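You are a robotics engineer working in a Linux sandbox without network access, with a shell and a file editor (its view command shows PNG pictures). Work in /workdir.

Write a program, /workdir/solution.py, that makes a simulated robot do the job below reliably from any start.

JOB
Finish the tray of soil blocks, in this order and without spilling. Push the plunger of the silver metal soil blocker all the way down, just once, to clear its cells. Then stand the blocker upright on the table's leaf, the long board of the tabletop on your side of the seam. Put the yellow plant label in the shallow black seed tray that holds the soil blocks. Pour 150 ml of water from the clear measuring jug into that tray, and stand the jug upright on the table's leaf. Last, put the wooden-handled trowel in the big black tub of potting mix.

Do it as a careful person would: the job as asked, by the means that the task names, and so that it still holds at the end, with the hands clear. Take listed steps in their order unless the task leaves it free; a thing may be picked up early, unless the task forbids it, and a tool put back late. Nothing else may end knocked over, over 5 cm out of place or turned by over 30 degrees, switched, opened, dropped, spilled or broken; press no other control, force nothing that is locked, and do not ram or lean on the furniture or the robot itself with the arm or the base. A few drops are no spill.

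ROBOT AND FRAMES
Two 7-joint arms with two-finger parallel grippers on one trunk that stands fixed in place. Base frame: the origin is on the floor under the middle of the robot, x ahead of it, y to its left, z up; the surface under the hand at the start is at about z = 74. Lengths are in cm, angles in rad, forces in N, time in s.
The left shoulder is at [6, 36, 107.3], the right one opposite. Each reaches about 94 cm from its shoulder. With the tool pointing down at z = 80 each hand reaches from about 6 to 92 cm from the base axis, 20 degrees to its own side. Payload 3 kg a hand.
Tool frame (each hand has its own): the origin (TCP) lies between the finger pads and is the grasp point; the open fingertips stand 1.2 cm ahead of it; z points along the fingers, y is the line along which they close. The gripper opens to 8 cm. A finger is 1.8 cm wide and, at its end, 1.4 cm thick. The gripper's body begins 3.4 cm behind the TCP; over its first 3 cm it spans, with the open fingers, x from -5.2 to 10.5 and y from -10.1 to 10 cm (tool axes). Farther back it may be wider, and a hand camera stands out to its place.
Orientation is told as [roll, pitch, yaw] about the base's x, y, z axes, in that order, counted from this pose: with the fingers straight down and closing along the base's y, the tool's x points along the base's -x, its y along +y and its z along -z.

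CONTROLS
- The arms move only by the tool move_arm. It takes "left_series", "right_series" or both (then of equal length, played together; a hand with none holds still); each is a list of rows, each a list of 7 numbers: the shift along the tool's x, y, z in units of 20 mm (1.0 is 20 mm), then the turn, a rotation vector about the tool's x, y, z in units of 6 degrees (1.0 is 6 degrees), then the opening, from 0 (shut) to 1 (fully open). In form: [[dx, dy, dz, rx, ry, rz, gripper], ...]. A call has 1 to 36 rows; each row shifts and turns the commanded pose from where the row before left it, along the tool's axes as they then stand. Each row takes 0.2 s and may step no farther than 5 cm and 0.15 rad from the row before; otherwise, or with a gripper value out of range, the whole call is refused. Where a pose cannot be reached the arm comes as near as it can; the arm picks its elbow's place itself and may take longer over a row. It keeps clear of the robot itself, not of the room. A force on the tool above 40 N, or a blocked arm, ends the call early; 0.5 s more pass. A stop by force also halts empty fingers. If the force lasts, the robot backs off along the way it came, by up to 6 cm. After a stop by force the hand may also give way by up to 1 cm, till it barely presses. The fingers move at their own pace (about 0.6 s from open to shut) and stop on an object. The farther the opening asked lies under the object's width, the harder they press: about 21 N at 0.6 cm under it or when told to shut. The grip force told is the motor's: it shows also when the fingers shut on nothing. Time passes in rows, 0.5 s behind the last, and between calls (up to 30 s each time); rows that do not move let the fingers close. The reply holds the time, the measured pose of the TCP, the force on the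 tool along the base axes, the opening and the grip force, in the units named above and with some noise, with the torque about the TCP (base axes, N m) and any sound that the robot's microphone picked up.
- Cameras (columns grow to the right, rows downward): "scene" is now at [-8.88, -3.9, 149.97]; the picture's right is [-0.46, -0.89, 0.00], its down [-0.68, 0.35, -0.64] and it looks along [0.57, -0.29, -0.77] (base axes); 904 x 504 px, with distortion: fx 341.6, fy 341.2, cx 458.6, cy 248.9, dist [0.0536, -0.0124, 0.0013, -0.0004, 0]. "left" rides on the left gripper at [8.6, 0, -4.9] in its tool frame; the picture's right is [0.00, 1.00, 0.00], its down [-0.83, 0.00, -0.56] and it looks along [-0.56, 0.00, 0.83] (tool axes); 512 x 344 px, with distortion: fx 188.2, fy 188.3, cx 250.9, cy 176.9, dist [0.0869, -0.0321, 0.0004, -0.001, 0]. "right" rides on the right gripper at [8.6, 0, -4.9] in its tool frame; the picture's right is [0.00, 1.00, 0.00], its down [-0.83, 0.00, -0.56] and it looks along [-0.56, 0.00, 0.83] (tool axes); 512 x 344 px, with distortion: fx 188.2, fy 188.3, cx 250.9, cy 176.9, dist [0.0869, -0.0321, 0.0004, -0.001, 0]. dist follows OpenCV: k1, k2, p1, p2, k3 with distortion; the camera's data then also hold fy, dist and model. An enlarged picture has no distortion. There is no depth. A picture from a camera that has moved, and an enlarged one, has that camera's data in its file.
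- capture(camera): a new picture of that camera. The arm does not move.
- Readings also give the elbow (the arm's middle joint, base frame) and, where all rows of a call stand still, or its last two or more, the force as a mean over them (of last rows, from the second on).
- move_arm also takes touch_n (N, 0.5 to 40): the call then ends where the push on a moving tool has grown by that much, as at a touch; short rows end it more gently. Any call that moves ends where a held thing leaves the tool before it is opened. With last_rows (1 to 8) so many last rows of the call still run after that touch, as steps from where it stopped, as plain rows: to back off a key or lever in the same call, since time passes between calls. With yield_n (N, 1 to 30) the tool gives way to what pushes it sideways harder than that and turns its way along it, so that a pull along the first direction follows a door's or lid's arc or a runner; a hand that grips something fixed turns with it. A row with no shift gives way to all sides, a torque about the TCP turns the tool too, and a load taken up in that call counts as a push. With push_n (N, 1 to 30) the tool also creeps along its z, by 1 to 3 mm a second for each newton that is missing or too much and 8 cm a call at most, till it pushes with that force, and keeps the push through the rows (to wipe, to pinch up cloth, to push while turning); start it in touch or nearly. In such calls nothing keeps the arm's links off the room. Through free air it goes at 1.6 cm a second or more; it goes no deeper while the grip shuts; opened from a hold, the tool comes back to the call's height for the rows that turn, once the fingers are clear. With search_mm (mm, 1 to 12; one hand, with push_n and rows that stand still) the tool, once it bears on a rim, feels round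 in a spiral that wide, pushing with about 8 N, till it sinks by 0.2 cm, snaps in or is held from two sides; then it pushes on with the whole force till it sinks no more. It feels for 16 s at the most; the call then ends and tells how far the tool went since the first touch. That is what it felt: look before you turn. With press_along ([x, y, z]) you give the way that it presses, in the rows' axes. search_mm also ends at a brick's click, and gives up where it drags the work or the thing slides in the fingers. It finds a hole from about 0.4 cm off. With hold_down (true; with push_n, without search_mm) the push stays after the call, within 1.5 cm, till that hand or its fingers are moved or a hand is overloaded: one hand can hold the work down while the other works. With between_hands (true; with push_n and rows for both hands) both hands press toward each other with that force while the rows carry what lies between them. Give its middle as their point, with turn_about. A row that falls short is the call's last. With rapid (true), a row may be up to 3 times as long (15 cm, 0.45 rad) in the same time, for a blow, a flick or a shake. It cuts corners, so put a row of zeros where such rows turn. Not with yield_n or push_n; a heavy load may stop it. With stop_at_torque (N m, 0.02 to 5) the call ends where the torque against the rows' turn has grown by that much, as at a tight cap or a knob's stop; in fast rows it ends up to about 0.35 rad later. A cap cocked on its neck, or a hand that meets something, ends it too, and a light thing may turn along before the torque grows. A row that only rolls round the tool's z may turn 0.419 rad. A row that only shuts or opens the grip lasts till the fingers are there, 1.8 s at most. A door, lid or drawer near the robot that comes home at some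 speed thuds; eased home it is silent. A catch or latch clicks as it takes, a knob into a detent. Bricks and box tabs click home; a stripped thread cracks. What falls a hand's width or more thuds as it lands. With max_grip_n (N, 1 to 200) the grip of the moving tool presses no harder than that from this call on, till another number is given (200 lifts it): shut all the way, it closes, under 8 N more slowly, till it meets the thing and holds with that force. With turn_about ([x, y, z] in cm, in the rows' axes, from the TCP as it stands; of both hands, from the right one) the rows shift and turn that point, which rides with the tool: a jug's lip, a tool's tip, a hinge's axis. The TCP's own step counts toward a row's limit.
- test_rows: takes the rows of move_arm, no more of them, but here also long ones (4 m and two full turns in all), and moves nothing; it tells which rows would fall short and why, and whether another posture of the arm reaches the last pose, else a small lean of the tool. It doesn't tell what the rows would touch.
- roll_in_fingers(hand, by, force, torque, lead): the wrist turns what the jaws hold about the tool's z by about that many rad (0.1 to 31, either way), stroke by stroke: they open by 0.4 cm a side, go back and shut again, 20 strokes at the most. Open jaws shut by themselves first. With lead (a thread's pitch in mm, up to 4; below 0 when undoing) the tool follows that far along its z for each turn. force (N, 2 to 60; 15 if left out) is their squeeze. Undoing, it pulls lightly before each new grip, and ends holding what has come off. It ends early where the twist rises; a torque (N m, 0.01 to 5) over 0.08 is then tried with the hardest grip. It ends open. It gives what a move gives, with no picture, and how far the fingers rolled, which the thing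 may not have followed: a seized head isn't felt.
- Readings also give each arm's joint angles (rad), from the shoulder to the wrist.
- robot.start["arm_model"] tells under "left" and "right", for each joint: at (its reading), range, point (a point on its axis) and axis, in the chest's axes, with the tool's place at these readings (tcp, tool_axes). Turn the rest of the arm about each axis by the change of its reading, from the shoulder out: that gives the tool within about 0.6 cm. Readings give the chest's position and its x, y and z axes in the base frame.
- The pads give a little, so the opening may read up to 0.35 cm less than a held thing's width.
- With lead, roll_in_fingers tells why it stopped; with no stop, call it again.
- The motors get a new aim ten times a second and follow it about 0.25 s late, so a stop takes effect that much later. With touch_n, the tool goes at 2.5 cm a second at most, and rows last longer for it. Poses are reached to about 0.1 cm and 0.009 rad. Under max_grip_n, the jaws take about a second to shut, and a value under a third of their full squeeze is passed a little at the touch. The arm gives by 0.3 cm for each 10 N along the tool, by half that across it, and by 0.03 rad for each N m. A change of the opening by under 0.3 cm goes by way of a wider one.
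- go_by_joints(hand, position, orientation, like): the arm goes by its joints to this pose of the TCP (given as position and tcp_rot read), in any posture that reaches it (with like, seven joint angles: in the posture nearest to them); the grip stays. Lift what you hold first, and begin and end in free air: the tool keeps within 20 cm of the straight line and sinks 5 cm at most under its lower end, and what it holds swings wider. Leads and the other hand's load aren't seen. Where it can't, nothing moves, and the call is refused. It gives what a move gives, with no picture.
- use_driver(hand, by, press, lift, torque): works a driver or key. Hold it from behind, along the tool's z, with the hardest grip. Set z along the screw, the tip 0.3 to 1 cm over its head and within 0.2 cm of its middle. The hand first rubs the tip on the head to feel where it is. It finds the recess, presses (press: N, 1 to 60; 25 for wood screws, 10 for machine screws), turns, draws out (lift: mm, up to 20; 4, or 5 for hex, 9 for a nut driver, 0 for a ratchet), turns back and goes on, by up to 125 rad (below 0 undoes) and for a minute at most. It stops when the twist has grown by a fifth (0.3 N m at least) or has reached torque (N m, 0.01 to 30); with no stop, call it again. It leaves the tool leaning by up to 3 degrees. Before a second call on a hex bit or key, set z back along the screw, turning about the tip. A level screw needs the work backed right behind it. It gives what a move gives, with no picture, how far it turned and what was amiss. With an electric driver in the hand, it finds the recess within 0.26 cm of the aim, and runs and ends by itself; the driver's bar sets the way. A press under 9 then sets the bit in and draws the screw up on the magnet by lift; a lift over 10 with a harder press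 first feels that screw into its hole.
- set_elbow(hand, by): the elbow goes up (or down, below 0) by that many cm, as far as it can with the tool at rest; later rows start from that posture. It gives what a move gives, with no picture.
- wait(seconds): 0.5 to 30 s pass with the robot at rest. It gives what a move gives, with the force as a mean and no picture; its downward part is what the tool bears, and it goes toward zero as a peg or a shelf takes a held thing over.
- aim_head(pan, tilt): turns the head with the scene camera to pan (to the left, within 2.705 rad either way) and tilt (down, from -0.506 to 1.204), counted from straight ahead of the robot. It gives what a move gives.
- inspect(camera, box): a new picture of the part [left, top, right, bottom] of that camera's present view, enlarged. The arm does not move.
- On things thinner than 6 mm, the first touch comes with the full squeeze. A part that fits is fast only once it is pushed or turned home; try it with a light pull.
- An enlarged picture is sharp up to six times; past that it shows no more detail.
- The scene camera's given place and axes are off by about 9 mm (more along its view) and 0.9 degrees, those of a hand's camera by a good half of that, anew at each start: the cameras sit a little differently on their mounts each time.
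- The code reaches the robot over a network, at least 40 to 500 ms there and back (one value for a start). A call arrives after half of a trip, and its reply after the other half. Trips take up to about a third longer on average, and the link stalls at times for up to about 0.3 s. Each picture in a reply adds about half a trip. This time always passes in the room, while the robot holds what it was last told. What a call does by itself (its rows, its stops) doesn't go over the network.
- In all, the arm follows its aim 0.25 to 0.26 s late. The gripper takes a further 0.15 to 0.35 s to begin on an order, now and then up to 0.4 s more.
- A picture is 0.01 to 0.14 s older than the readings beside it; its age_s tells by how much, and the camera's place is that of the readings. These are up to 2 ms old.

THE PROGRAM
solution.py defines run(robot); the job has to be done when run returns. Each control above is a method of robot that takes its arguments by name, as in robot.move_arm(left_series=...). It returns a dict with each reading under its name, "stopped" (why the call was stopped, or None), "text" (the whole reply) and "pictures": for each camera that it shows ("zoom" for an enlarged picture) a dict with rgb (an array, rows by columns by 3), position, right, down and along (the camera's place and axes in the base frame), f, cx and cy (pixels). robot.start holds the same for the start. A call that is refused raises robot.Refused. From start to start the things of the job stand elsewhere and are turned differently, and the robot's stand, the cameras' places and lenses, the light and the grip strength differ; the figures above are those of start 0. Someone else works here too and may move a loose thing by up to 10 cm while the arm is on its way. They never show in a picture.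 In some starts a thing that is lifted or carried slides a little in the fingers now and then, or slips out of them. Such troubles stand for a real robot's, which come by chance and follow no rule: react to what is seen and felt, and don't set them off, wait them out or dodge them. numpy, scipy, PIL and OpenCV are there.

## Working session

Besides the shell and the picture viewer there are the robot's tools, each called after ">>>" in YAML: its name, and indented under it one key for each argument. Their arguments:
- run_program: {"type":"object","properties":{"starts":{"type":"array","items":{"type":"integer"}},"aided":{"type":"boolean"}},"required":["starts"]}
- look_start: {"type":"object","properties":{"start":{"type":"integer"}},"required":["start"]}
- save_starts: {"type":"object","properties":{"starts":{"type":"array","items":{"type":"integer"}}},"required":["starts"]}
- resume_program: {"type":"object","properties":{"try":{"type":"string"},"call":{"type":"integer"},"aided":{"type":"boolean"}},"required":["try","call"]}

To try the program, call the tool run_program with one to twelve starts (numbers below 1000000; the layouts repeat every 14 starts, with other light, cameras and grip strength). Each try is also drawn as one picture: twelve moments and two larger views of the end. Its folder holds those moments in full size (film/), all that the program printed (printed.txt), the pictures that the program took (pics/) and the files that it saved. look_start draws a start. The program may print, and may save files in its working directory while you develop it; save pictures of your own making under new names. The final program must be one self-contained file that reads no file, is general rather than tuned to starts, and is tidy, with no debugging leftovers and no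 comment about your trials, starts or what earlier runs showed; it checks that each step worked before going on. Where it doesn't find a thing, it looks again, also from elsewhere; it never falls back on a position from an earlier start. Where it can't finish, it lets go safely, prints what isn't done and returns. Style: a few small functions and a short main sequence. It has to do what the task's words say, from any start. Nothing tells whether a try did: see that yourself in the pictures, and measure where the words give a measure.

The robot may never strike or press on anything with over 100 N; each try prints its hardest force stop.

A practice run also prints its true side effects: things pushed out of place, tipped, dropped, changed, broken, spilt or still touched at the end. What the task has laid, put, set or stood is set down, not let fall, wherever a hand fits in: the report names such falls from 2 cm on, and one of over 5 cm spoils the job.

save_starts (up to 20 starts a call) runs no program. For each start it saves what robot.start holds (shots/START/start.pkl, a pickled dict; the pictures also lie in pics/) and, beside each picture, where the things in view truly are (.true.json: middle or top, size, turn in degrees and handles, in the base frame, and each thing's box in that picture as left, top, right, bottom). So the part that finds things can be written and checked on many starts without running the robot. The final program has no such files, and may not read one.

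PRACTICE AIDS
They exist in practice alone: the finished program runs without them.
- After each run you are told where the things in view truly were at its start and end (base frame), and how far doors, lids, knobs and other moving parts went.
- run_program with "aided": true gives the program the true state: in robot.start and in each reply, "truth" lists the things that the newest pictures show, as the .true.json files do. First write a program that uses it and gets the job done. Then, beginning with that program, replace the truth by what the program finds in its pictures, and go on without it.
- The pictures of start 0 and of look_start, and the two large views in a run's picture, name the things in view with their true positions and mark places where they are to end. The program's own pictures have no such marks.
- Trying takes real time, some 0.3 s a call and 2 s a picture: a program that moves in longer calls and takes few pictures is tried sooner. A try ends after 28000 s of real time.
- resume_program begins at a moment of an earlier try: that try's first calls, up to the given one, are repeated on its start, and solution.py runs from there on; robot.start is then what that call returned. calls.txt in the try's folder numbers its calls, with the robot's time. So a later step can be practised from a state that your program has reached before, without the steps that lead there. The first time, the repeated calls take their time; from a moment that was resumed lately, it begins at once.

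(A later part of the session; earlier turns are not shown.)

```bash
cd /workdir && sed -n 1,440p dev/main.py
```

```text
"""Finish the tray of soil blocks.

Things are found by fitting their wire outlines to the edges in a picture, roughly with the
head camera and then closely with a hand camera. A place is (x, y, z, yaw) and a tool pose is
(x, y, z, roll, pitch, yaw), both in the base frame, in cm and rad.
"""
from contextlib import suppress
from dataclasses import dataclass
from itertools import product
from typing import Callable

import cv2
import numpy as np
from scipy.spatial.transform import Rotation

TABLE = 74.0  # height of the tabletop
TRAVEL = 110.0  # height at which a hand clears everything on the table
NEAREST = 31.0  # least distance from its shoulder at which a hand can point straight down
TRIES = 10
QUARTER = np.pi / 2
WATER_ML = 150
NEWTONS_PER_ML = 0.00981
LIP_HEIGHTS = {27: 22, 45: 15, 55: 10, 70: 10}  # of the jug over the table, by tilt in degrees


class Trouble(Exception):
    """A step went wrong and may be tried again."""


class OutOfReach(Trouble):
    """No hand has a way to make a move."""


class Spent(Exception):
    """A step must not be tried again."""


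# Geometry

def heading(angle):
    return np.array([np.cos(angle), np.sin(angle)])


def turned(points, yaw):
    flat = (points[..., 0] + 1j * points[..., 1]) * np.exp(1j * yaw)
    return np.stack(np.broadcast_arrays(flat.real, flat.imag, points[..., 2]), -1)


def beside(place, x, y, z=0, turn=0):
    """The place at an offset from another, in that one's own axes."""
    return place + np.r_[x * heading(place[3]) + y * heading(place[3] + QUARTER), z, turn]


def tool_pose(place, roll=0, pitch=0):
    return np.r_[place[:3], roll, pitch, place[3]]


def at_height(pose, z):
    return np.r_[pose[:2], z, pose[3:]]


def raised(pose, by):
    return at_height(pose, pose[2] + by)


def axes(pose):
    return Rotation.from_euler("xyz", pose[3:]).as_matrix() * [-1, 1, -1]


def shifted(pose, x, y, z):
    """The tool pose moved along its own axes."""
    return pose + np.r_[axes(pose) @ [x, y, z], 0, 0, 0]


def apart(pose, other):
    """Distance between two tool poses, counting 15 cm for a turn of one radian."""
    turn = Rotation.from_matrix(axes(pose).T @ axes(other)).magnitude()
    return np.linalg.norm(pose[:3] - other[:3]) + 15 * turn


def wire(spacing, *lines):
    """Short strokes along the given polylines and along their mirror images in y.

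    A corner is (x, y, z) on an edge, or (x, y, z, radius, radius in y) on the axis of a round part.
    """
    strokes = []
    for corners in lines:
        line = np.array([(*corner, 0, 0)[:5] for corner in corners])
        run = np.r_[0, np.cumsum(np.linalg.norm(np.diff(line[:, :3], axis=0), axis=1))]
        count = max(1, round(run[-1] / spacing))
        ends = (np.arange(count)[:, None] + [0.4, 0.6]) * run[-1] / count
        strokes.extend(np.stack([np.interp(ends, run, column) for column in line.T], -1))
    return strokes + [stroke * [1, -1, 1, -1, -1] for stroke in strokes]


def bulge(strokes, eye):
    """Offsets from the axis of a round part to its edge, as seen from a point."""
    along = np.diff(strokes[..., :3], axis=1)
    across = np.cross(strokes[..., :3] - eye, along / np.linalg.norm(along, axis=-1, keepdims=True))
    sine = np.linalg.norm(across * strokes[..., [3, 4, 3]], axis=-1) / (across ** 2).sum(-1)
    return across * (np.sign(strokes[..., 3]) * np.tan(np.arcsin(np.minimum(sine, 0.9))))[..., None]


def half_box(length, width, z, bevel=0):
    x, y = length / 2, width / 2
    return [(-x, 0, z), (-x, y - bevel, z), (bevel - x, y, z), (x - bevel, y, z), (x, y - bevel, z), (x, 0, z)]


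def half_ring(radius, z, end=np.pi):
    return [(*radius * heading(angle), z) for angle in np.linspace(0, end, 40)]


# The things: their shapes, where to search for them and how to hold them

@dataclass(eq=False)
class Thing:
    name: str
    shades: Callable  # of red, green and blue, in which its edges show
    step: float  # spacing of the coarsest search grid
    swivel: float  # how far it may be turned either way
    least: float  # agreement with a picture from which it counts as seen
    strokes: list

    def half_size(self):
        return np.abs(self.strokes).max((0, 1))[:2]

    def outline(self, places, eye=None):
        """The ends of its strokes at each of the places; round parts are drawn as the eye sees them."""
        strokes, places = np.array(self.strokes), np.reshape(places, (-1, 1, 1, 4))
        ends = np.repeat(strokes[None, ..., :3], len(places), 0)
        if eye is not None:
            rounded = strokes[:, 0, 3] != 0
            ends[:, rounded] += bulge(strokes[rounded], turned(eye - places[..., :3], -places[..., 3]))
        return turned(ends, places[..., 3]) + places[..., :3]


def shades(grey=0, blue=0, yellow=0, orange=0, black=0):
    return lambda r, g, b: [
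        grey * (0.4 * r + 0.4 * g + 0.2 * b), blue * b, yellow * (2 * g - r - b),
        orange * (0.3 * r + 1.2 * g - 1.5 * b), black * 4000 / (r + 20)]


LEAF = Thing("leaf", shades(grey=0.15, orange=0.8), 3, 0.4, 0.25, wire(5, half_box(34.7, 148.5, 0)))
TRAY = Thing("tray", shades(black=1), 3, 0.4, 0.3, wire(
    1.5, half_box(54.3, 27.4, 6.2, 1.4), half_box(50.5, 23.5, 0.3)[:2]) + wire(3, half_box(52.2, 25.3, 6.3, 1)))
TUB = Thing("tub", shades(grey=1), 3, 0.4, 0.15, wire(
    5, half_box(66.7, 50.7, 15), half_box(63, 47, 15.3), half_box(52.6, 38.2, 7)))
BLOCKER = Thing("blocker", shades(blue=0.3), 1.5, QUARTER, 0.29, wire(
    1.5, half_box(20.5, 5.3, 10.2), half_box(20.6, 2.5, 17.9), half_box(7, 0.6, 25.9)))
FALLEN = Thing("blocker", shades(blue=0.3), 2, np.pi, 0.27, wire(
    1.5, [(-12.7, 0, 5.3), (-12.7, 10.25, 5.3), (-2.3, 10.25, 5.3), (-2.3, 0, 5.3)],
    [(-2.3, 10.3, 3.9), (4.9, 10.3, 3.9), (4.9, 0, 3.9)]) + wire(
    1, [(-2, 2.4, 2.7), (2.5, 2.4, 2.7)], [(-2, 7.4, 2.7), (3, 7.4, 2.7), (3, 0, 2.7)],
    [(5.5, 0.45, 2.7), (10.5, 0.45, 2.7)], [(13.5, 0, 2.7), (13.5, 3, 2.7)]))
LABEL = Thing("label", shades(yellow=0.3), 1.5, np.pi, 0.35, wire(
    0.8, [(-5, 0, 0.2), (-5, 0.9, 0.2), (3.4, 0.9, 0.2), (5, 0, 0.2)]))
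JUG = Thing("jug", shades(grey=1, orange=1), 1.5, np.pi, 0.32, wire(
    1.5, half_ring(5, 0.1), half_ring(5.2, 4.9), [(0, 0, 1, 5.4, 5.4), (0, 0, 11, 6, 6)]) + wire(
    0.9, half_ring(6, 14.6, 2.4) + [(-7, 0.9, 14.6), (-7.3, 0, 14.6)],
    [(x, 0, z, 0.6, 1.1) for x, z in [(6.4, 13.3), (7.7, 13.5), (9, 13), (9.65, 11.3), (9.65, 9.5), (9.4, 3)]]))
TROWEL = Thing("trowel", shades(grey=0.5, orange=0.3), 1.5, np.pi, 0.32, wire(
    1.2, [(-15.2, 0, 1.7), (-14, 1.5, 1.7), (-12, 1.7, 1.7), (-2.9, 1, 1.5)], [(-2.9, 0.4, 1.6), (2.8, 0.4, 1.6)],
    [(0.1, 3.1, 0.9), (7, 3.1, 0.45), (10, 2.5, 0.4), (13, 1.5, 0.6), (15.2, 0, 0.6)]) + wire(
    0.4, [(0.1, 0.4, 2), (0.1, 2, 1.6), (0.1, 3.1, 0.9)], [(-2.9, 0.4, 1.8), (-2.9, 1, 1.8)],
    [(-4.55, 0, 2.8), (-4.55, 0.8, 2.5)]))
FINGERS = Thing("fingers", shades(grey=1), 0.3, 0, 0.2, wire(
    0.25, [(0.9, 4, 0.9), (0.9, 5.48, 0.9), (0.9, 5.48, -0.45), (0.9, 6.68, -2.2)],
    [(0.9, 5, 0.9), (0.9, 5, -0.6), (-0.9, 5, -0.6), (-0.9, 4.2, -0.6)]))

# Where to search: for what, next to what, the middles of the areas there, and their span.
AREAS = [
    (LEAF, "robot", [(40, 0)], (20, 60)),
    (TRAY, LEAF, [(43, 0)], (12, 60)),
    (TUB, TRAY, [(0, -45), (0, 45)], (12, 15)),
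    (BLOCKER, TRAY, [(-5, 0)], (18, 12)),
    *[(thing, LEAF, [(0, 0)], (21, 78)) for thing in (BLOCKER, LABEL, JUG, TROWEL)],
]


@dataclass(eq=False)
class Grip:
    thing: Thing
    along: float  # where the fingers close, on the thing's own x
    height: float
    width: float  # of what is then between the fingers
    lift: float  # how high over the table it is carried
    turn: float
    lean: float = 0
    opening: float = 0.6

    def pose(self, place, up=0):
        """The tool pose that holds the thing at a place, or that far above it."""
        return tool_pose(beside(place, self.along, 0, self.height + up, self.turn), pitch=self.lean)

    def place(self, pose):
        """Where the thing is when it is held at a tool pose."""
        return beside(np.r_[pose[:3], pose[5] - self.turn], -self.along, 0, -self.height)


BY_STEM = [Grip(BLOCKER, 0, 24, 0.6, 11, turn) for turn in (0, np.pi)]
BY_LYING_STEM = [Grip(FALLEN, 8.6, 2.65, 0.6, 0, 0, lean) for lean in (0.3, 0.55, 0.8)]
BY_EDGES = [Grip(LABEL, -2.5 * np.cos(turn), 0.2, 1.7, 18, turn) for turn in (0, np.pi)]
BY_EDGES_ASLANT = [Grip(LABEL, 0, 0.4, 1.7, 0, turn + skew, 0.6, 0.75)
                   for turn in (0, np.pi) for skew in (-0.6, 0, 0.6)]
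BY_HANDLE = [Grip(JUG, 8, 11.4, 4.85, 4.5, turn, opening=1) for turn in (-QUARTER, QUARTER)]
ACROSS_HANDLE = [Grip(JUG, 8.6, 12.9, 2.2, 0, turn) for turn in (0, np.pi)]
BY_NECK = [Grip(TROWEL, -1.4, 0.3, 0.85, 22, turn, lean) for turn in (0, np.pi) for lean in (0, 0.25, 0.5)]


# Finding a thing in a picture

def project(picture, points):
    """The pixel of each point, as column + 1j * row."""
    frame = np.float32([picture["right"], picture["down"], picture["along"]])
    x, y, depth = np.moveaxis(np.float32(points - picture["position"]) @ frame.T, -1, 0)
    ray = (x + 1j * y) / np.maximum(depth, 0.1)
    k1, k2 = np.float32(picture["dist"][:2])
    square = np.minimum(abs(ray) ** 2, 3)
    return picture["f"] * (1 + k1 * square + k2 * square ** 2) * ray + complex(picture["cx"], picture["cy"])


def sample(image, pixels):
    return cv2.remap(image, np.float32(pixels.real), np.float32(pixels.imag), cv2.INTER_LINEAR)


def edge_field(picture, shades):
    """Cosine and sine of twice the edge direction at each pixel, fading where there is no edge."""
    field, energy = 0, 4
    for shade in shades(*np.moveaxis(np.float32(picture["rgb"]), -1, 0)):
        dy, dx = np.gradient(cv2.GaussianBlur(shade, (0, 0), 1))
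        field = field + np.dstack([dy * dy - dx * dx, -2 * dx * dy])
        energy = energy + dx * dx + dy * dy
    return field / energy[..., None]


def agreement(thing, picture, field, places):
    """How well the outline follows the edges; strokes across its main direction weigh more."""
    pixels = project(picture, thing.outline(places, picture["position"]))
    doubled = 2 * np.angle(pixels[..., 1] - pixels[..., 0])
    wanted = np.stack([np.cos(doubled), np.sin(doubled)], -1)
    weights = wanted - wanted.mean(1, keepdims=True) / 2
    return (sample(field, pixels.mean(-1)) * weights).sum((1, 2)) / (wanted * weights).sum((1, 2))


def fit(thing, picture, middles, span):
    """The thing's best place within span of the middles, coarse to fine, and its agreement."""
    field = edge_field(picture, thing.shades)
    steps = thing.step * np.array([1, 1, 1, 1.5 / thing.half_size().max()])
    counts = np.ceil(span / steps)
    grid = np.array(list(product(*(np.arange(-count, count + 1) for count in counts))))
    best = np.reshape(middles, (-1, 4))
    for keep in (1000, 200, 40, 10, 4, 1):
        places = np.unique((best[:, None] + grid * steps).reshape(-1, 4).round(5), axis=0)
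        distance = np.linalg.norm(np.median(places[:, :3], 0) - picture["position"])
        blur = max(1, 0.35 * steps[0] * picture["f"] / distance)
        ridges = cv2.GaussianBlur(field, (0, 0), blur) - cv2.GaussianBlur(field, (0, 0), max(8, 4 * blur)) / 2
        batches = np.array_split(places, len(places) // 1000 + 1)
        scores = np.concatenate([agreement(thing, picture, ridges, batch) for batch in batches])
        best, steps, grid = places[np.argsort(-scores)[:keep]], steps / 2, grid[abs(grid).max(1) <= 1]
    in_view = sample(np.ones_like(field), project(picture, thing.outline(best)).mean(-1)).mean()
    return best[0], scores.max() / max(in_view, 0.4)


# Moving a hand

class Hand:
    def __init__(self, robot, side, sign):
        self.robot, self.side = robot, side
        self.shoulder = np.array([6, 36 * sign])
        self.rest = np.array([48, 52 * sign, 120, 0, 0, 0.0])
        self.easy_yaw = -sign * QUARTER / 2  # from the arm's bearing, with the last joint at mid range
        self.posture = robot.start[side + "_joint angles"]
        self.opening, self.camera_error = 1, np.zeros(3)
        self.grip = self.source = None  # while it holds a thing: how, and at which pose it took it
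        self.read(robot.start)

    def read(self, reply):
        self.pose = np.r_[reply[self.side + "_position"], reply[self.side + "_tcp_rot"]]
        self.gap, self.squeeze = reply[self.side + "_finger_gap"], reply[self.side + "_gripper_force"]
        self.weight = -reply[self.side + "_contact_force"][2]
        return reply

    def polar(self, pose):
        """A pose as radius and bearing from the shoulder, z, roll, pitch and wrist twist."""
        x, y = pose[:2] - self.shoulder
        bearing = np.arctan2(y, x)
        twist = (pose[5] - bearing - self.easy_yaw + np.pi) % (2 * np.pi) - np.pi
        return np.r_[np.hypot(x, y), bearing, pose[2:5], twist]

    def strain(self, pose):
        """A cost that rises steeply toward the limits of the arm's reach and twist."""
        wrist = pose[:2] - 21 * axes(pose)[:2, 2]
        stretch = (np.linalg.norm(wrist - self.shoulder) - 53) / 21
        return stretch ** 8 + (self.polar(pose)[5] / 2.1) ** 8 + 2 * abs(pose[4])

    def rows(self, poses, step, turn):
        """Rows that swing round the shoulder through the poses."""
        rows, last = [], self.pose
        for goal in poses:
            start, end = self.polar(last), self.polar(goal)
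            out, swing, up, roll, pitch, twist = end - start
            length = np.linalg.norm([out, swing * max(start[0], end[0]), up])
            count = int(max(length / step, np.linalg.norm([roll, pitch, twist + swing]) / turn)) + 1
            for radius, bearing, z, roll, pitch, twist in np.linspace(start, end, count + 1)[1:]:
                pose = np.r_[self.shoulder + radius * heading(bearing), z, roll, pitch, twist + bearing + self.easy_yaw]
                spin = Rotation.from_matrix(axes(last).T @ axes(pose)).as_rotvec(degrees=True)
                rows.append(np.r_[(pose - last)[:3] @ axes(last) / 2, spin / 6, self.opening].tolist())
                last = pose
        return rows

    def play(self, rows, **options):
        """Run the rows; returns why they were stopped, if they were."""
        for first in range(0, len(rows), 36):
            reply = self.read(self.robot.move_arm(**{self.side + "_series": rows[first:first + 36]}, **options))
            if reply["stopped"]:
                return reply["stopped"]
        return None

    def follow(self, poses, step, turn, **options):
        """Go through the poses, and start anew if the held thing has only shifted in the fingers."""
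        for _ in range(TRIES):
            stopped = self.play(self.rows(poses, step, turn), **options)
            if self.lost_hold():
                raise Trouble(f"the {self.grip.thing.name} slipped out")
            if "left the tool" not in str(stopped):
                break
        return stopped

    def move(self, *poses, pace=1.0):
        pace = min(pace, 0.5) if self.grip else pace
        stopped = self.follow(poses, 3.5 * pace, 0.13 * pace)
        if stopped or apart(self.pose, poses[-1]) > 4:
            raise Trouble(stopped or "the arm fell short")

    def touch(self, lowest):
        """Go down slowly until something is felt, or to the lowest height."""
        self.follow([at_height(self.pose, lowest)], max(0.05, (self.pose[2] - lowest) / 35), 0.1, touch_n=3)

    def way_to(self, pose):
        """Poses that lead to one: straight if it is near, else over everything on the table."""
        if apart(self.pose, pose) < 5:
            return [pose]
        return [at_height(end, max(end[2], TRAVEL)) for end in (self.pose, pose)] + [pose]

    def reaches(self, route):
        rows = self.rows(self.way_to(route[0]) + route[1:], 22, 1)
        with suppress(self.robot.Refused):
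            return "would fall short" not in self.robot.test_rows(**{self.side + "_series": rows})["text"]
        return False

    def park(self):
        """Go to the resting pose, and there into the arm's usual posture."""
        if apart(self.pose, self.rest) > 2:
            stopped = self.follow(self.way_to(self.rest), 3.5, 0.13)
            if stopped:
                raise Trouble(stopped)
            self.read(self.robot.go_by_joints(
                hand=self.side, position=self.rest[:3].tolist(), orientation=[0, 0, 0], like=self.posture))

    def jaws(self, opening):
        self.opening = opening
        self.play([[0] * 6 + [opening]] * 4)

    def shut_on(self, grip):
        self.jaws(0)
        if abs(self.gap - grip.width) > 0.4:
            self.grip = None
            self.jaws(grip.opening)
            raise Trouble(f"the fingers missed the {grip.thing.name}")

    def lost_hold(self):
        """Fingers that have lost their load close on nothing, or are halted and slack."""
        return self.grip and not self.opening and (self.gap < 0.25 or self.squeeze < 2) and self.weight < 3

    def load(self, seconds):
        return -self.read(self.robot.wait(seconds=seconds))[self.side + "_mean force"][2]

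    def look(self):
        picture = self.robot.capture(camera=self.side)["pictures"][self.side]
        return dict(picture, position=picture["position"] - axes(self.pose) @ self.camera_error)

    def calibrate(self):
        """Learn how far the camera sits off its mount from where it sees the open fingers."""
        picture = self.look()
        picture["position"] -= self.pose[:3]
        for key in ("position", "right", "down", "along"):
            picture[key] = picture[key] @ axes(self.pose)
        offset, score = fit(FINGERS, picture, np.zeros(4), (1.8, 1.8, 1.8, 0))
        if score > FINGERS.least:
            self.camera_error += offset[:3]


# Keeping track of the things

class Job:
    def __init__(self, robot):
        self.robot = robot
        self.hands = [Hand(robot, "left", 1), Hand(robot, "right", -1)]
        self.places = {"robot": np.array([0, 0, TABLE, 0])}
        self.missing = {thing for thing, *_ in AREAS}
        self.failed_grips = []
        self.plunger_pushed = self.poured = False
        self.full_weight = None  # of the jug

    def other(self, hand):
        return self.hands[hand is self.hands[0]]


def withdraw(job):
    for hand in job.hands:
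        hand.park()


def travel(job, hand, pose):
    job.other(hand).park()
    hand.move(*hand.way_to(pose))


def views(job):
    """Pictures of the table from one viewpoint after another."""
    withdraw(job)
    for pan in (0.2, -0.2, 0.6):
        job.robot.aim_head(pan=pan, tilt=0.85)
        yield job.robot.capture(camera="scene")["pictures"]["scene"]
    for hand, share in product(job.hands, (1, 0.4)):
        travel(job, hand, np.array([52, share * hand.rest[1], 115, 0, 0.4, 0]))
        yield hand.look()


def where(job, wanted):
    """The thing's place. If it is not known, the table is searched for all that is missing."""
    pictures = views(job)
    while wanted in job.missing:
        picture = next(pictures, None)
        if picture is None:
            raise Trouble(f"the {wanted.name} was not found")
        for thing, base, offsets, span in AREAS:
            if thing in job.missing and base not in job.missing:
                middles = [beside(job.places[base], *offset) for offset in offsets]
                middles.append(job.places.get(thing, middles[0]))
```

```bash
cd /workdir && sed -n 441,900p dev/main.py
```

```text
                place, score = fit(thing, picture, middles, (*span, 0, thing.swivel))
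                if score > thing.least:
                    job.places[thing] = place
                    job.missing.remove(thing)
    return job.places[wanted]


def find_afresh(job, thing):
    job.missing.add(thing)
    return where(job, thing)


def see(job, hand, thing):
    """Find the thing near its known place with a hand's camera."""
    place, score = fit(thing, hand.look(), job.places[thing], (12, 12, 0, thing.swivel))
    if score < thing.least:
        job.missing.add(thing)
        raise Trouble(f"the {thing.name} is not where it was")
    job.places[thing] = place


def hand_over(job, place):
    """Bring the better suited hand high over a place, its camera looking ahead."""
    pose = np.r_[place[:2], TRAVEL, 0, 0, 0]
    hand = min(job.hands, key=lambda hand: hand.strain(pose))
    travel(job, hand, pose)
    return hand


def look_closer(job, thing, x, y):
    """Find the thing with a hand's camera from above an offset from it."""
    see(job, hand_over(job, beside(where(job, thing), x, y)), thing)


def check_unmoved(job, hand, thing):
    if fit(thing, hand.look(), job.places[thing], (1, 1, 0, 0))[1] < 0.8 * thing.least:
        raise Trouble(f"the {thing.name} is no longer under the fingers")


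def lies_within(job, thing, target):
    place = where(job, target)
    points = turned(thing.outline(where(job, thing))[0] - place[:3], -place[3])
    return all(abs(points).max((0, 1))[:2] < target.half_size())


# Picking and placing

def crowding(points, pose):
    """A cost for points within 5 cm of the gripper's body; endless if the wrist would meet one."""
    points = (points - pose[:3]) @ axes(pose)
    if np.linalg.norm(points - [0, 0, -25.5], axis=1).min() < 10:
        return np.inf
    outside = abs(points - [2.65, 0, -16.7]) - [7.85, 10.1, 13.3]
    return max(0, 5 - outside.max(1).min()) ** 2 / 2


def choose(job, plans):
    """Of the (hand, grip, route) plans in reach, the one with the least strain and most room."""
    thing = plans[0][1].thing
    others = np.concatenate([other.outline(place).reshape(-1, 3) for other, place in job.places.items()
                             if other not in (LEAF, "robot") and other.name != thing.name])

    def cost(plan):
        hand, grip, route = plan
        length = sum(map(apart, [hand.pose] + route, route))
        room = np.linalg.norm(others[:, :2] - grip.place(route[-1])[:2], axis=1).min()
        awkwardness = sum(hand.strain(pose) + crowding(others, pose) for pose in route)
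        return length / 50 + 100 / (1 + room) + awkwardness + 3 * job.failed_grips.count((hand, grip)) ** 2

    for plan in sorted(plans, key=cost)[:40]:
        if cost(plan) < np.inf and plan[0].reaches(plan[2]):
            return plan
    raise OutOfReach(f"no arm can make the move with the {thing.name}")


def best_route(job, hand, routes):
    return choose(job, [(hand, hand.grip, route) for route in routes])[2]


def approach(job, grips, onward):
    """Bring a hand over a thing, looking again until it is right above it; returns the plan."""
    thing, looking = grips[0].thing, None
    for _ in range(6):
        place = where(job, thing)
        hand, grip, (above, *route) = choose(job, [
            (hand, grip, [grip.pose(place, 10.5), grip.pose(place), *rest])
            for hand, grip in product(job.hands, grips) for rest in onward(grip, place)])
        there = hand is looking and apart(hand.pose, above) < 3
        hand.opening = grip.opening
        travel(job, hand, above)
        if there:
            return hand, grip, route
        see(job, hand, thing)
        looking = hand
    raise Trouble(f"the hand did not come to rest over the {thing.name}")


def lower_onto(job, hand, grip, pose):
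    hand.touch(pose[2] + 2)
    hand.touch(pose[2])
    if hand.pose[2] > pose[2] + 1.8:
        raise Trouble(f"the hand met something above the {grip.thing.name}")
    check_unmoved(job, hand, grip.thing)


def ways_up(job, grip, place):
    """Routes that lift the thing, first drawing it out if it lies under the tub's rim."""
    tub, exits = where(job, TUB), [place]
    under = turned(grip.thing.outline(place) - tub[:3], -tub[3])[..., 0].max() + TUB.half_size()[0] + 3.5
    if grip.thing is not LABEL and 0 < under < 20:
        exits = [place + beside(tub, -under, aside) - tub for aside in (-10, 0, 10, 20)]
    return [[grip.pose(clear, 3.5), grip.pose(clear, grip.lift)] for clear in exits]


def ways_down(job, grip, target, offsets):
    """Routes that lower the thing at one of the offsets from the target."""
    poses = [grip.pose(beside(where(job, target), *offset)) for offset in offsets]
    return [[at_height(pose, TABLE + grip.height + grip.lift), raised(pose, min(6, grip.lift)), pose]
            for pose in poses]


def pick(job, grips, ways_on):
    """Lift a thing with a hand and grip that can go on along one of the given ways."""
    hand, grip, (pose, low, high, *_) = approach(job, grips, lambda grip, place: [
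        up + rest for up, rest in product(ways_up(job, grip, place), ways_on(job, grip))])
    job.failed_grips.append((hand, grip))
    lower_onto(job, hand, grip, pose)
    hand.shut_on(grip)
    job.failed_grips.clear()
    hand.grip, hand.source = grip, pose
    hand.move(raised(pose, 3.5), pace=0.15)
    hand.move(low, high)
    return hand


def release(job, hand, height):
    """Lift the opened fingers off; if the thing hangs on, they open fully and come off sideways."""
    grip, hand.grip, pose = hand.grip, None, hand.pose
    job.places[grip.thing] = grip.place(at_height(pose, height))
    hand.jaws(grip.opening)
    for aside in (0, 0, 2.5, -2.5):
        free = shifted(pose, aside, 0, 0)
        hand.move(free, raised(free, 3.5), pace=0.25)
        if hand.weight < 3:
            return hand.move(raised(free, 10), pace=0.5)
        hand.move(free, pace=0.15)
        hand.jaws(1)
    hand.grip = grip
    raise Trouble(f"the {grip.thing.name} is caught on a finger")


def put(job, hand, target, ways):
    """Set the held thing down along one of the ways, and see that it stays on the target."""
    thing = hand.grip.thing
    *route, pose = best_route(job, hand, ways(job, hand.grip))
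    hand.move(*route)
    hand.touch(pose[2] - 4.5)
    if hand.pose[2] > route[-1][2] - 1.2:
        raise Trouble(f"something is in the way of the {thing.name}")
    release(job, hand, pose[2])
    see(job, hand, thing)
    if not lies_within(job, thing, target):
        raise Trouble(f"the {thing.name} did not stay where it was put")


def slide(job, grips, x, pressing):
    """Pinch a thing that cannot be lifted where it is, and slide it over the table to that x."""
    with suppress(Trouble):
        hand, grip, (pose, goal) = approach(job, grips, lambda grip, place: [
            [grip.pose(np.r_[x, place[1] + aside, place[2:]])] for aside in (-8, 0, 8)])
        lower_onto(job, hand, grip, pose)
        hand.jaws(0)
        push = dict(push_n=3, press_along=(-axes(pose)[2]).tolist()) if pressing else {}
        hand.play(hand.rows([at_height(goal, hand.pose[2])], 0.6, 0.1), **push)
        hand.jaws(grip.opening)
        hand.move(raised(hand.pose, 9), pace=0.5)
    find_afresh(job, grips[0].thing)


def put_back(job):
    """Leave both hands empty: what is still held goes back to where it was taken, or else straight down."""
    for hand in job.hands:
        with suppress(Trouble):
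            if hand.grip and not hand.lost_hold():
                travel(job, hand, raised(hand.source, 6))
        with suppress(Trouble):
            if hand.grip and not hand.lost_hold():
                hand.touch(hand.source[2] - 2)
        if hand.grip:
            release(job, hand, hand.source[2])


# The soil blocker

def clear_blocker(job):
    if job.plunger_pushed:
        raise Spent
    find_afresh(job, BLOCKER)
    hand, _, (pose,) = approach(job, BY_STEM, lambda grip, place: [[]])
    hand.jaws(0)
    hand.touch(pose[2] + 1.5)
    top = hand.pose
    if not 2.4 < top[2] - pose[2] < 4.6:
        raise Trouble("the fingertips missed the plunger")
    check_unmoved(job, hand, BLOCKER)
    job.plunger_pushed = True
    hand.play(hand.rows([raised(top, -5)], 0.5, 0.1))
    hand.play([[0] * 7] * 8, push_n=22)
    # The plates meet the tray before the plunger meets its stop; rocking the blocker frees the rest.
    if top[2] - hand.pose[2] < 6:
        for way in (1, -1):
            hand.play([[0, 0, 0, way / 6, 0, 0, 0]] * 14 + [[0] * 7] * 3, push_n=22, turn_about=[0, 2.7, 22])
    depth = top[2] - hand.pose[2]
    hand.move(at_height(hand.pose, top[2] + 3), pace=0.17)
    if not 4.3 < depth < 6:
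        raise Trouble("the plunger did not go all the way down")


def ways_to_leaf_end(job, grip):
    return ways_down(job, grip, LEAF, product([-2], (-46, -41, 41, 46), [0], (0, np.pi)))


def has_fallen(job):
    """Look at the blocker from above: does it fit the picture better lying than standing?"""
    last = job.places[BLOCKER]
    picture = hand_over(job, last - [10, 0, 0, 0]).look()
    standing = fit(BLOCKER, picture, last, (12, 12, 0, BLOCKER.swivel))[1]
    job.places[FALLEN], lying = fit(FALLEN, picture, last, (24, 24, 0, FALLEN.swivel))
    job.missing.discard(FALLEN)
    if lying < max(standing, FALLEN.least):
        del job.places[FALLEN]
    return FALLEN in job.places


def ways_upright(grip, place):
    """The route that rolls the fallen blocker up over the edge of its foot, ending just above the table."""
    foot, route = -FALLEN.half_size()[0], []
    for angle in np.radians(range(12, 90, 12)):
        out, up = (grip.along - foot) * heading(angle) + grip.height * heading(angle + QUARTER)
        route.append(tool_pose(beside(place, foot + out, 0, up + 0.3 * angle), pitch=grip.lean - angle))
    return [route]


def raise_blocker(job):
    hand, grip, (pose, *route) = approach(job, BY_LYING_STEM, ways_upright)
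    lower_onto(job, hand, grip, pose)
    hand.shut_on(grip)
    try:
        hand.move(*route, pace=0.25)
        hand.touch(route[-1][2] - 2.5)
    finally:
        hand.jaws(1)
        hand.move(shifted(hand.pose, 0, 0, -8), at_height(shifted(hand.pose, 0, 0, -8), TRAVEL + 5), pace=0.5)
    job.places[BLOCKER] = np.r_[route[-1][:2], TABLE, route[-1][5] + QUARTER]
    if has_fallen(job):
        raise Trouble("the blocker did not stay upright")


def stand_blocker(job):
    if has_fallen(job):
        raise_blocker(job)
    find_afresh(job, BLOCKER)
    if not lies_within(job, BLOCKER, LEAF):
        put(job, pick(job, BY_STEM, ways_to_leaf_end), LEAF, ways_to_leaf_end)
        if has_fallen(job):
            raise Trouble("the blocker did not stay upright")


# The label

def grip_deeper(job, hand):
    """The label comes off the table by the very fingertips; the other hand holds it for a better grip."""
    helper, grip = job.other(hand), hand.grip
    x, yaw = where(job, LEAF)[0] + 3, np.sign(helper.shoulder[1]) * QUARTER
    spots = [[np.array([x, y, TABLE + grip.lift, 0, -0.65, yaw])] for y in range(-40, 41, 5)]
    hand.move(*best_route(job, hand, spots))
    near, at_end = (shifted(hand.pose, -out, 0, 1.1) + [0, 0, 0, 0, 0, np.pi] for out in (12, 5.7))
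    helper.opening = grip.opening
    try:
        helper.move(*helper.way_to(near))
        helper.move(at_end, pace=0.2)
        helper.shut_on(grip)
        hand.jaws(0.4)
        hand.move(shifted(hand.pose, 0, 0, 1.25), pace=0.1)
        hand.shut_on(grip)
    finally:
        helper.jaws(grip.opening)
        helper.move(near, pace=0.5)
        helper.park()


def ways_into_tray(job, grip):
    """Routes that bring the label in low over the near rim, with the hand's camera inside the tray."""
    tray, steps = where(job, TRAY), [(-36, 14), (-30, 9), (-22, 8.8), (-19, 4.8), (-13, 4.5), (-13, 0.5)]
    return [[grip.pose(beside(tray, x, y, z, turn - grip.turn)) for x, z in steps]
            for y, turn in ((-3.5, -QUARTER), (4.5, QUARTER))]


def lay_label(job):
    place = find_afresh(job, LABEL)
    if min(np.linalg.norm(place[:2] - hand.shoulder) for hand in job.hands) < NEAREST:
        slide(job, BY_EDGES_ASLANT, place[0] + 12, pressing=True)
    look_closer(job, TRAY, -28, 0)
    if not lies_within(job, LABEL, TRAY):
        hand = pick(job, BY_EDGES, ways_into_tray)
        grip_deeper(job, hand)
        put(job, hand, TRAY, ways_into_tray)


# The water

def pouring_pose(grip, lip, degrees):
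    """The tool pose that holds the jug tilted, with its lip at a place."""
    tilt = np.radians(degrees)
    back, up = 15 * heading(tilt) - 2.9 * heading(tilt + QUARTER)
    return tool_pose(beside(lip, back, 0, up, grip.turn), roll=-np.sign(grip.turn) * tilt)


def ways_to_pour(job, grip):
    """Routes that bring the jug in low over the tray's near rim and tip it over the empty end."""
    tray, side = where(job, TRAY), -np.sign(grip.turn)
    steps = [(-55, 18.8, 0), (-44, 24.5, 0)] + [(-16, z, degrees) for degrees, z in LIP_HEIGHTS.items()]
    return [[pouring_pose(grip, beside(tray, x, -3 * side, z, turn * side), degrees) for x, z, degrees in steps]
            for turn in (0.55, 0.7)]


def still_to_pour(job, hand, seconds):
    return WATER_ML - (job.full_weight - hand.load(seconds)) / NEWTONS_PER_ML


def tip_out(job, hand, poses):
    """Tip the jug a little farther each time, until it has lost the weight of the water."""
    job.full_weight = job.full_weight or (hand.load(30) + hand.load(30)) / 2
    tilt, lacking = 45, still_to_pour(job, hand, 10)
    while lacking > 4 and tilt < max(LIP_HEIGHTS):
        tilt += np.clip(lacking / 30, 0.25, 3)
        hand.move(np.array([np.interp(tilt, list(LIP_HEIGHTS), values) for values in zip(*poses)]), pace=0.15)
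        job.robot.wait(seconds=4)
        lacking = still_to_pour(job, hand, 5 if lacking > 100 else 25)


def pour(job, hand):
    route = best_route(job, hand, ways_to_pour(job, hand.grip))
    hand.move(*route[:3])
    see(job, hand, TRAY)
    route[2:] = best_route(job, hand, [way[2:] for way in ways_to_pour(job, hand.grip)])
    hand.move(*route[2:4], pace=0.4)
    try:
        tip_out(job, hand, route[2:])
    finally:
        hand.move(*route[3::-1], pace=0.4)
    if still_to_pour(job, hand, 30) > 15:
        raise Trouble("too little water was poured")
    job.poured = True


def ways_to_leaf_middle(job, grip):
    return ways_down(job, grip, LEAF, product([-2], range(-16, 17, 8), [0], (-0.6, 0.6)))


def take_jug(job):
    """Lift the jug so that it tips clear of the tub; a handle that is hard to get at is first brought round."""
    if job.failed_grips:
        slide(job, ACROSS_HANDLE, where(job, LEAF)[0] - 9, pressing=False)
    grips = [BY_HANDLE[int(where(job, TUB)[1] > where(job, TRAY)[1])]]
    with suppress(OutOfReach):
        return pick(job, grips, ways_to_pour)
    put(job, pick(job, BY_HANDLE, ways_to_leaf_middle), LEAF, ways_to_leaf_middle)
    return pick(job, grips, ways_to_pour)


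def water_tray(job):
    find_afresh(job, JUG)
    if not job.poured:
        hand = take_jug(job)
        pour(job, hand)
        put(job, hand, LEAF, ways_to_leaf_middle)
    elif not lies_within(job, JUG, LEAF):
        put(job, pick(job, BY_HANDLE, ways_to_leaf_middle), LEAF, ways_to_leaf_middle)


# The trowel

def ways_into_tub(job, grip):
    return ways_down(job, grip, TUB, product([-9], (-6, 0, 6), [8], (-0.5, 0, 0.5)))


def lay_trowel(job):
    find_afresh(job, TROWEL)
    look_closer(job, TUB, -28, 0)
    if not lies_within(job, TROWEL, TUB):
        put(job, pick(job, BY_NECK, ways_into_tub), TUB, ways_into_tub)


# The whole job

def get_ready(job):
    withdraw(job)
    for hand in job.hands:
        hand.calibrate()
    look_closer(job, LEAF, -20, 54 * np.sign(where(job, TRAY)[1] - where(job, TUB)[1]))


def attempt(job, step):
    """Try a step several times, emptying the hands after each failure; True once it has worked."""
    for _ in range(TRIES):
        try:
            step(job)
            return True
        except (Trouble, job.robot.Refused) as trouble:
            print(f"{step.__name__}: {trouble}")
        except Spent:
            break
        with suppress(Trouble, job.robot.Refused):
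            put_back(job)
    return False


def run(robot):
    job = Job(robot)
    steps = [get_ready, clear_blocker, stand_blocker, lay_label, water_tray, lay_trowel]
    while steps and attempt(job, steps[0]):
        steps.pop(0)
    if not attempt(job, withdraw):
        steps.append(withdraw)
    print("Not done: " + ", ".join(step.__name__ for step in steps) if steps else "All done.")
```

```bash
cd /workdir && cat runs/039_start174/printed.txt; wc -l runs/039_start174/calls.txt; cut -c1-260 runs/039_start174/calls.txt | sed -n 130,235p; ls runs/039_start174/pics | tail -60
```

```text
water_tray: the controller broke the call off; the robot may have moved
All done.
259 runs/039_start174/calls.txt
130 411.2 s move_arm
131 415.9 s wait
132 421.7 s wait
133 423.0 s move_arm
134 427.7 s wait
135 455.4 s move_arm
136 457.5 s move_arm
137 464.6 s move_arm
138 470.4 s move_arm
139 472.6 s move_arm
140 474.5 s move_arm
141 476.0 s move_arm
142 481.0 s move_arm
143 482.1 s go_by_joints
144 483.3 s aim_head
145 483.6 s capture
146 491.9 s test_rows
147 496.7 s move_arm
148 496.9 s capture
149 498.3 s test_rows
150 499.2 s move_arm
151 507.2 s move_arm
152 515.1 s move_arm
153 515.3 s capture
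154 517.5 s move_arm
155 519.6 s move_arm
156 520.8 s move_arm
157 521.0 s test_rows
158 528.6 s move_arm
159 528.9 s capture
160 529.7 s test_rows
161 532.1 s move_arm
162 542.8 s wait
163 543.7 s move_arm
164 548.5 s wait
165 574.2 s wait
166 575.1 s move_arm
167 579.8 s wait
168 605.6 s wait
169 606.5 s move_arm
170 611.2 s wait
171 637.0 s wait
172 637.9 s move_arm
173 642.6 s wait
174 668.5 s wait
175 669.4 s move_arm
176 674.1 s wait
177 699.9 s wait
178 700.8 s move_arm
179 705.5 s wait
180 731.2 s wait
181 732.2 s move_arm
182 736.9 s wait
183 762.6 s wait
184 763.5 s move_arm
185 768.3 s wait
186 794.0 s wait
187 794.9 s move_arm
188 799.6 s wait
189 825.4 s wait
190 826.3 s move_arm
191 831.0 s wait
192 856.8 s wait
193 857.7 s move_arm
194 862.4 s wait
195 888.1 s wait
196 889.1 s move_arm
197 893.8 s wait
198 919.6 s wait
199 920.6 s move_arm
200 925.4 s wait
201 951.1 s wait
202 952.0 s move_arm
203 956.7 s wait
204 982.4 s wait
205 983.4 s move_arm
206 988.1 s wait
207 1013.8 s wait
208 1014.8 s move_arm
209 1019.5 s wait
210 1045.2 s wait
211 1046.2 s move_arm
212 1050.9 s wait
213 1076.6 s wait
214 1077.5 s move_arm
215 1082.3 s wait
216 1108.0 s wait
217 1108.9 s move_arm
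218 1113.7 s wait
219 1139.4 s wait
220 1140.3 s move_arm
221 1145.0 s wait
222 1170.8 s wait
223 1178.7 s move_arm
224 1180.8 s move_arm
225 1211.6 s wait
226 1211.8 s test_rows
227 1216.6 s move_arm
228 1220.6 s move_arm
229 1222.7 s move_arm
230 1224.7 s move_arm
231 1226.2 s move_arm
232 1226.4 s capture
233 1230.9 s move_arm
234 1232.1 s go_by_joints
235 1233.3 s aim_head
012_left.json
012_left.png
017_scene.json
017_scene.png
021_left.json
021_left.png
027_left.json
027_left.png
037_left.json
037_left.png
042_scene.json
042_scene.png
046_left.json
046_left.png
053_left.json
053_left.png
067_left.json
067_left.png
070_left.json
070_left.png
074_scene.json
074_scene.png
076_left.json
076_left.png
081_left.json
081_left.png
086_left.json
086_left.png
092_left.json
092_left.png
121_left.json
121_left.png
126_scene.json
126_scene.png
130_left.json
130_left.png
136_left.json
136_left.png
142_left.json
142_left.png
180_scene.json
180_scene.png
183_left.json
183_left.png
189_left.json
189_left.png
195_left.json
195_left.png
281_left.json
281_left.png
286_scene.json
286_scene.png
288_right.json
288_right.png
291_right.json
291_right.png
296_right.json
296_right.png
307_right.json
307_right.png
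```

View /workdir/runs/039_start174/film.png

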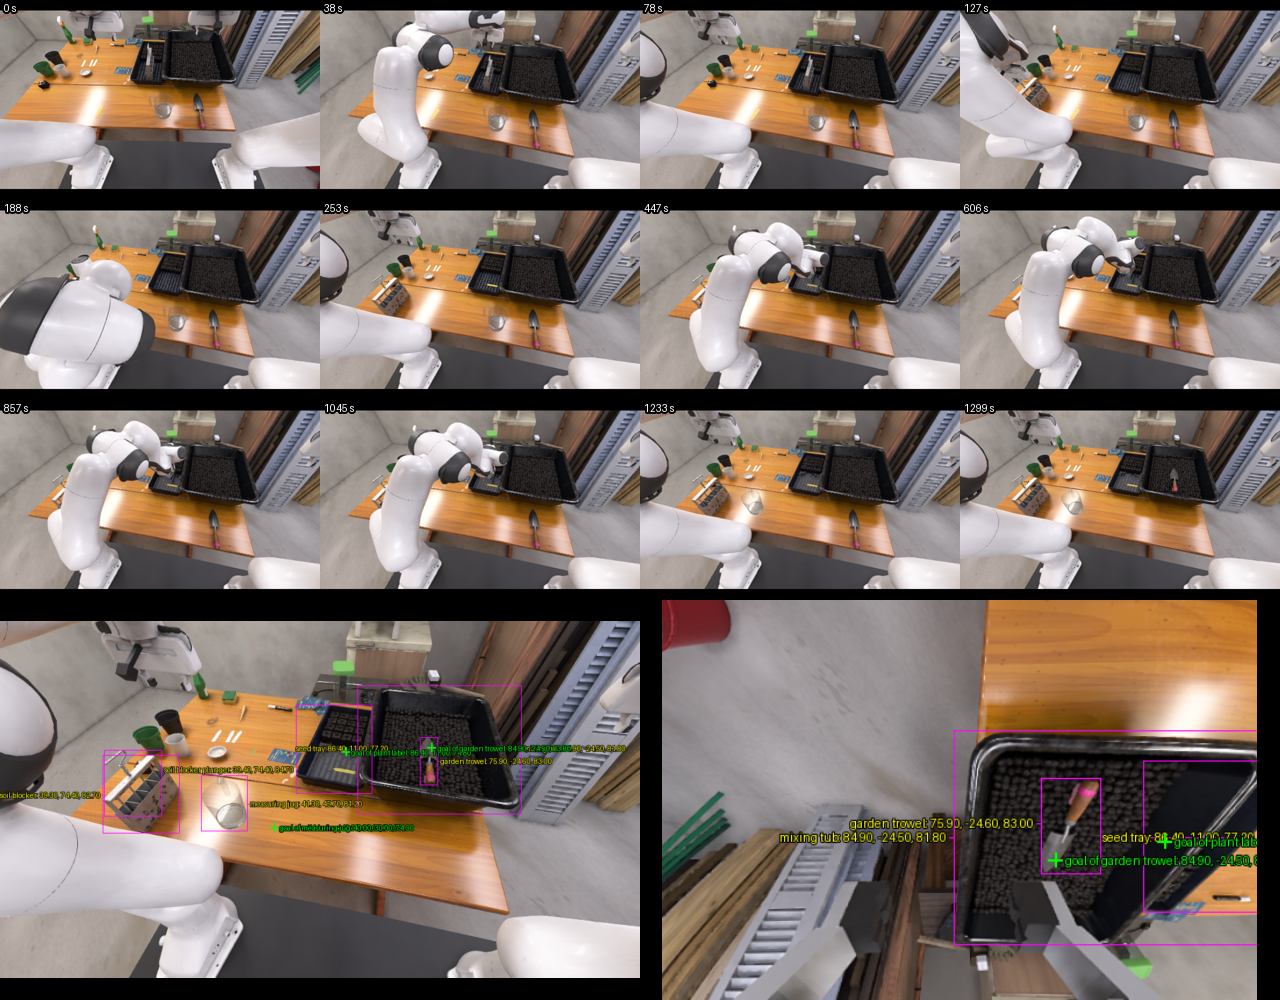

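```bash
cd /workdir && cat mont.py; cat dev/u.py; cut -c1-100 runs/039_start174/calls.txt | sed -n 98,136p | tr '\n' ';'; python3 mont.py /tmp/m.png 3 1.0 runs/039_start174/pics/{130,136,142,183,195,281}_left.png
```

```text
import sys
from PIL import Image
# usage: mont.py out cols scale files...
out,cols,scale=sys.argv[1],int(sys.argv[2]),float(sys.argv[3])
ims=[Image.open(f).convert('RGB') for f in sys.argv[4:]]
ims=[i.resize((int(i.width*scale),int(i.height*scale)),Image.LANCZOS) for i in ims]
w=max(i.width for i in ims);h=max(i.height for i in ims)
M=Image.new('RGB',(w*cols,h*((len(ims)+cols-1)//cols)))
for k,i in enumerate(ims): M.paste(i,((k%cols)*w,(k//cols)*h))
M.save(out)
import sys,json,glob,numpy as np,cv2
from PIL import Image
sys.path.insert(0,'dev')
from main import *
np.set_printoptions(precision=2,suppress=True,linewidth=200)
def load(f):
    j=json.load(open(f[:-4]+'.json')); p={k:(np.array(v) if isinstance(v,list) else v) for k,v in j.items()}
    p['rgb']=np.array(Image.open(f).convert('RGB')); return p
def draw(p,items,s=1):
    im=cv2.resize(p['rgb'],None,fx=s,fy=s,interpolation=cv2.INTER_CUBIC)
    for t,pl,c in items:
        for z in project(p,t.outline(pl,p['position']))[0].mean(-1): cv2.circle(im,(int((z.real+.5)*s),int((z.imag+.5)*s)),2,c,-1)
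    return im
98 250.1 s move_arm;99 251.9 s go_by_joints;100 253.2 s aim_head;101 253.4 s capture;102 261.7 s test_rows;103 266.9 s move_arm;104 267.1 s capture;105 268.5 s test_rows;106 269.5 s move_arm;107 277.4 s move_arm;108 285.3 s move_arm;109 285.6 s capture;110 287.7 s move_arm;111 289.9 s move_arm;112 291.0 s move_arm;113 291.3 s test_rows;114 298.8 s move_arm;115 299.0 s capture;116 299.9 s test_rows;117 302.2 s move_arm;118 332.9 s wait;119 363.7 s wait;120 374.4 s wait;121 375.8 s move_arm;122 380.5 s wait;123 386.2 s wait;124 387.5 s move_arm;125 392.3 s wait;126 398.0 s wait;127 399.3 s move_arm;128 404.1 s wait;129 409.8 s wait;130 411.2 s move_arm;131 415.9 s wait;132 421.7 s wait;133 423.0 s move_arm;134 427.7 s wait;135 455.4 s move_arm;136 457.5 s move_arm;
```

View /tmp/m.png

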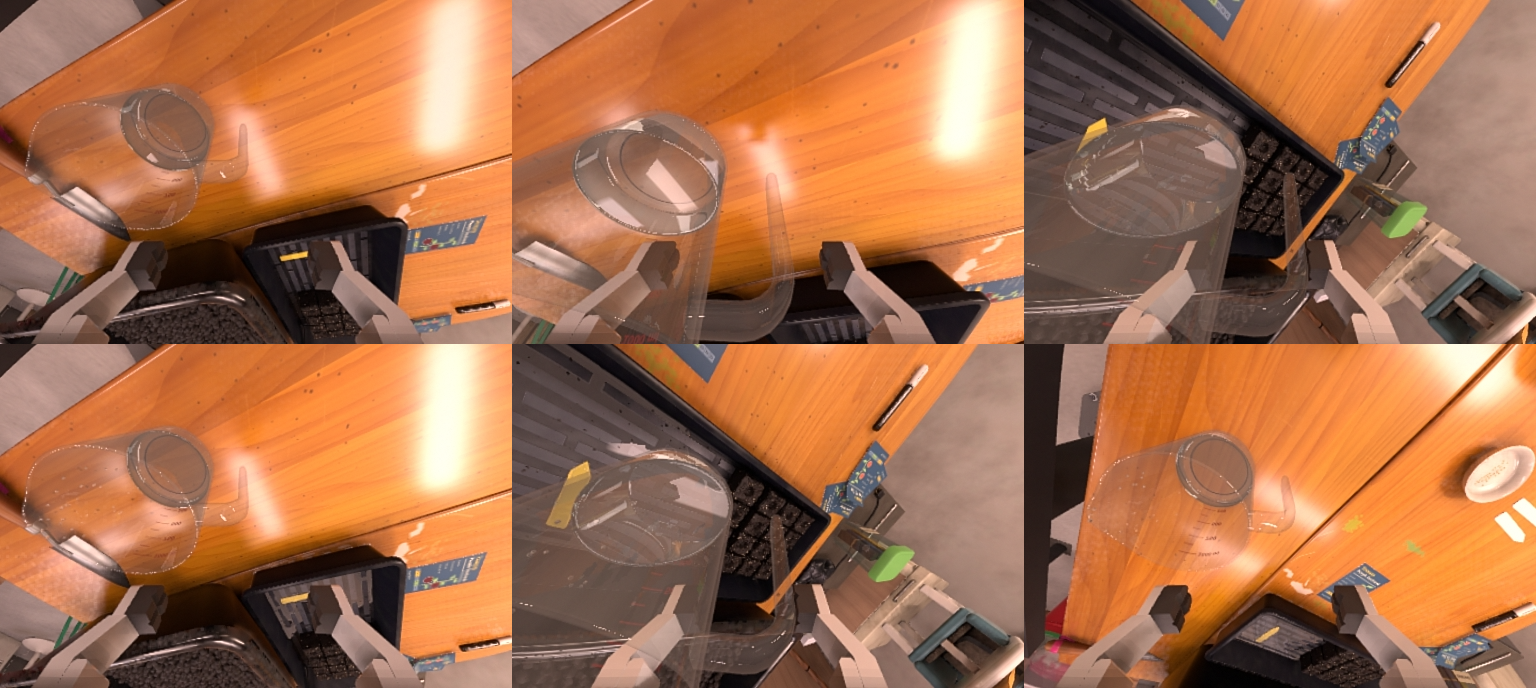

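```bash
cd /workdir && ls dev | head -80; cat runs/039_start174/pics/281_left.json; for r in 166 167 172; do ls runs/039_start$r/pics/*.png | xargs -n1 basename | tr '\n' ' '; echo; done
```

```text
cal.pkl
cal.py
ch.py
data.py
e1.py
e10.py
e11.py
e12.py
e13.py
e14.py
e15.py
e16.py
e17.py
e18.py
e2.py
e3.py
e4.py
e5.py
e6.py
e7.py
e8.py
e9.py
ed.py
f1.py
fd.py
fi.py
fi2.py
fk.py
h1.py
hook.py
j1.py
j2.py
j3.py
j4.py
j5.py
k1.py
k2.py
k3.py
k4.py
l1.py
l2.py
lay.py
lib0.py
main.py
main_v1.py
main_v2.py
main_v3.py
main_v4.py
motion.py
ov.py
q1.py
r1.py
r2.py
sl.py
sl2.py
spy.py
sum.py
t1.py
t10.py
t11.py
t2.py
t3.py
t4.py
t5.py
t6.py
t7.py
t8.py
t9.py
tools.py
u.py
vision.py
y1.py
y2.py
{"position": [41.17, 56.35, 101.23], "right": [0.8275, 0.5615, 0.0001], "down": [0.4643, -0.6844, 0.5622], "along": [0.3157, -0.4652, -0.827], "f": 188.2, "cx": 250.9, "cy": 176.9, "fy": 188.3, "dist": [0.0869, -0.0321, 0.0004, -0.001, 0], "model": "radial", "age_s": 0.025}000_left.png 000_right.png 000_scene.png 006_left.png 007_right.png 010_scene.png 013_left.png 018_scene.png 022_left.png 028_left.png 038_left.png 043_scene.png 047_left.png 054_left.png 068_left.png 071_left.png 076_scene.png 078_left.png 082_left.png 088_left.png 117_left.png 122_scene.png 126_left.png 132_left.png 140_left.png 192_left.png 196_scene.png 198_right.png 201_right.png 206_right.png 218_right.png 
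000_left.png 000_right.png 000_scene.png 006_left.png 007_right.png 009_scene.png 012_left.png 017_scene.png 021_left.png 027_left.png 037_left.png 042_scene.png 046_left.png 053_left.png 067_left.png 070_left.png 075_scene.png 078_left.png 085_left.png 095_scene.png 097_left.png 101_left.png 107_left.png 136_left.png 141_scene.png 144_left.png 151_left.png 158_left.png 203_left.png 207_scene.png 209_right.png 212_right.png 217_right.png 229_right.png 
000_left.png 000_right.png 000_scene.png 006_left.png 007_right.png 009_scene.png 012_left.png 017_scene.png 021_left.png 027_left.png 036_left.png 042_scene.png 046_left.png 053_left.png 067_left.png 070_left.png 075_scene.png 077_left.png 081_left.png 087_left.png 116_left.png 121_scene.png 125_left.png 131_left.png 137_left.png 196_scene.png 198_scene.png 200_right.png 203_right.png 208_right.png 220_right.png 
```

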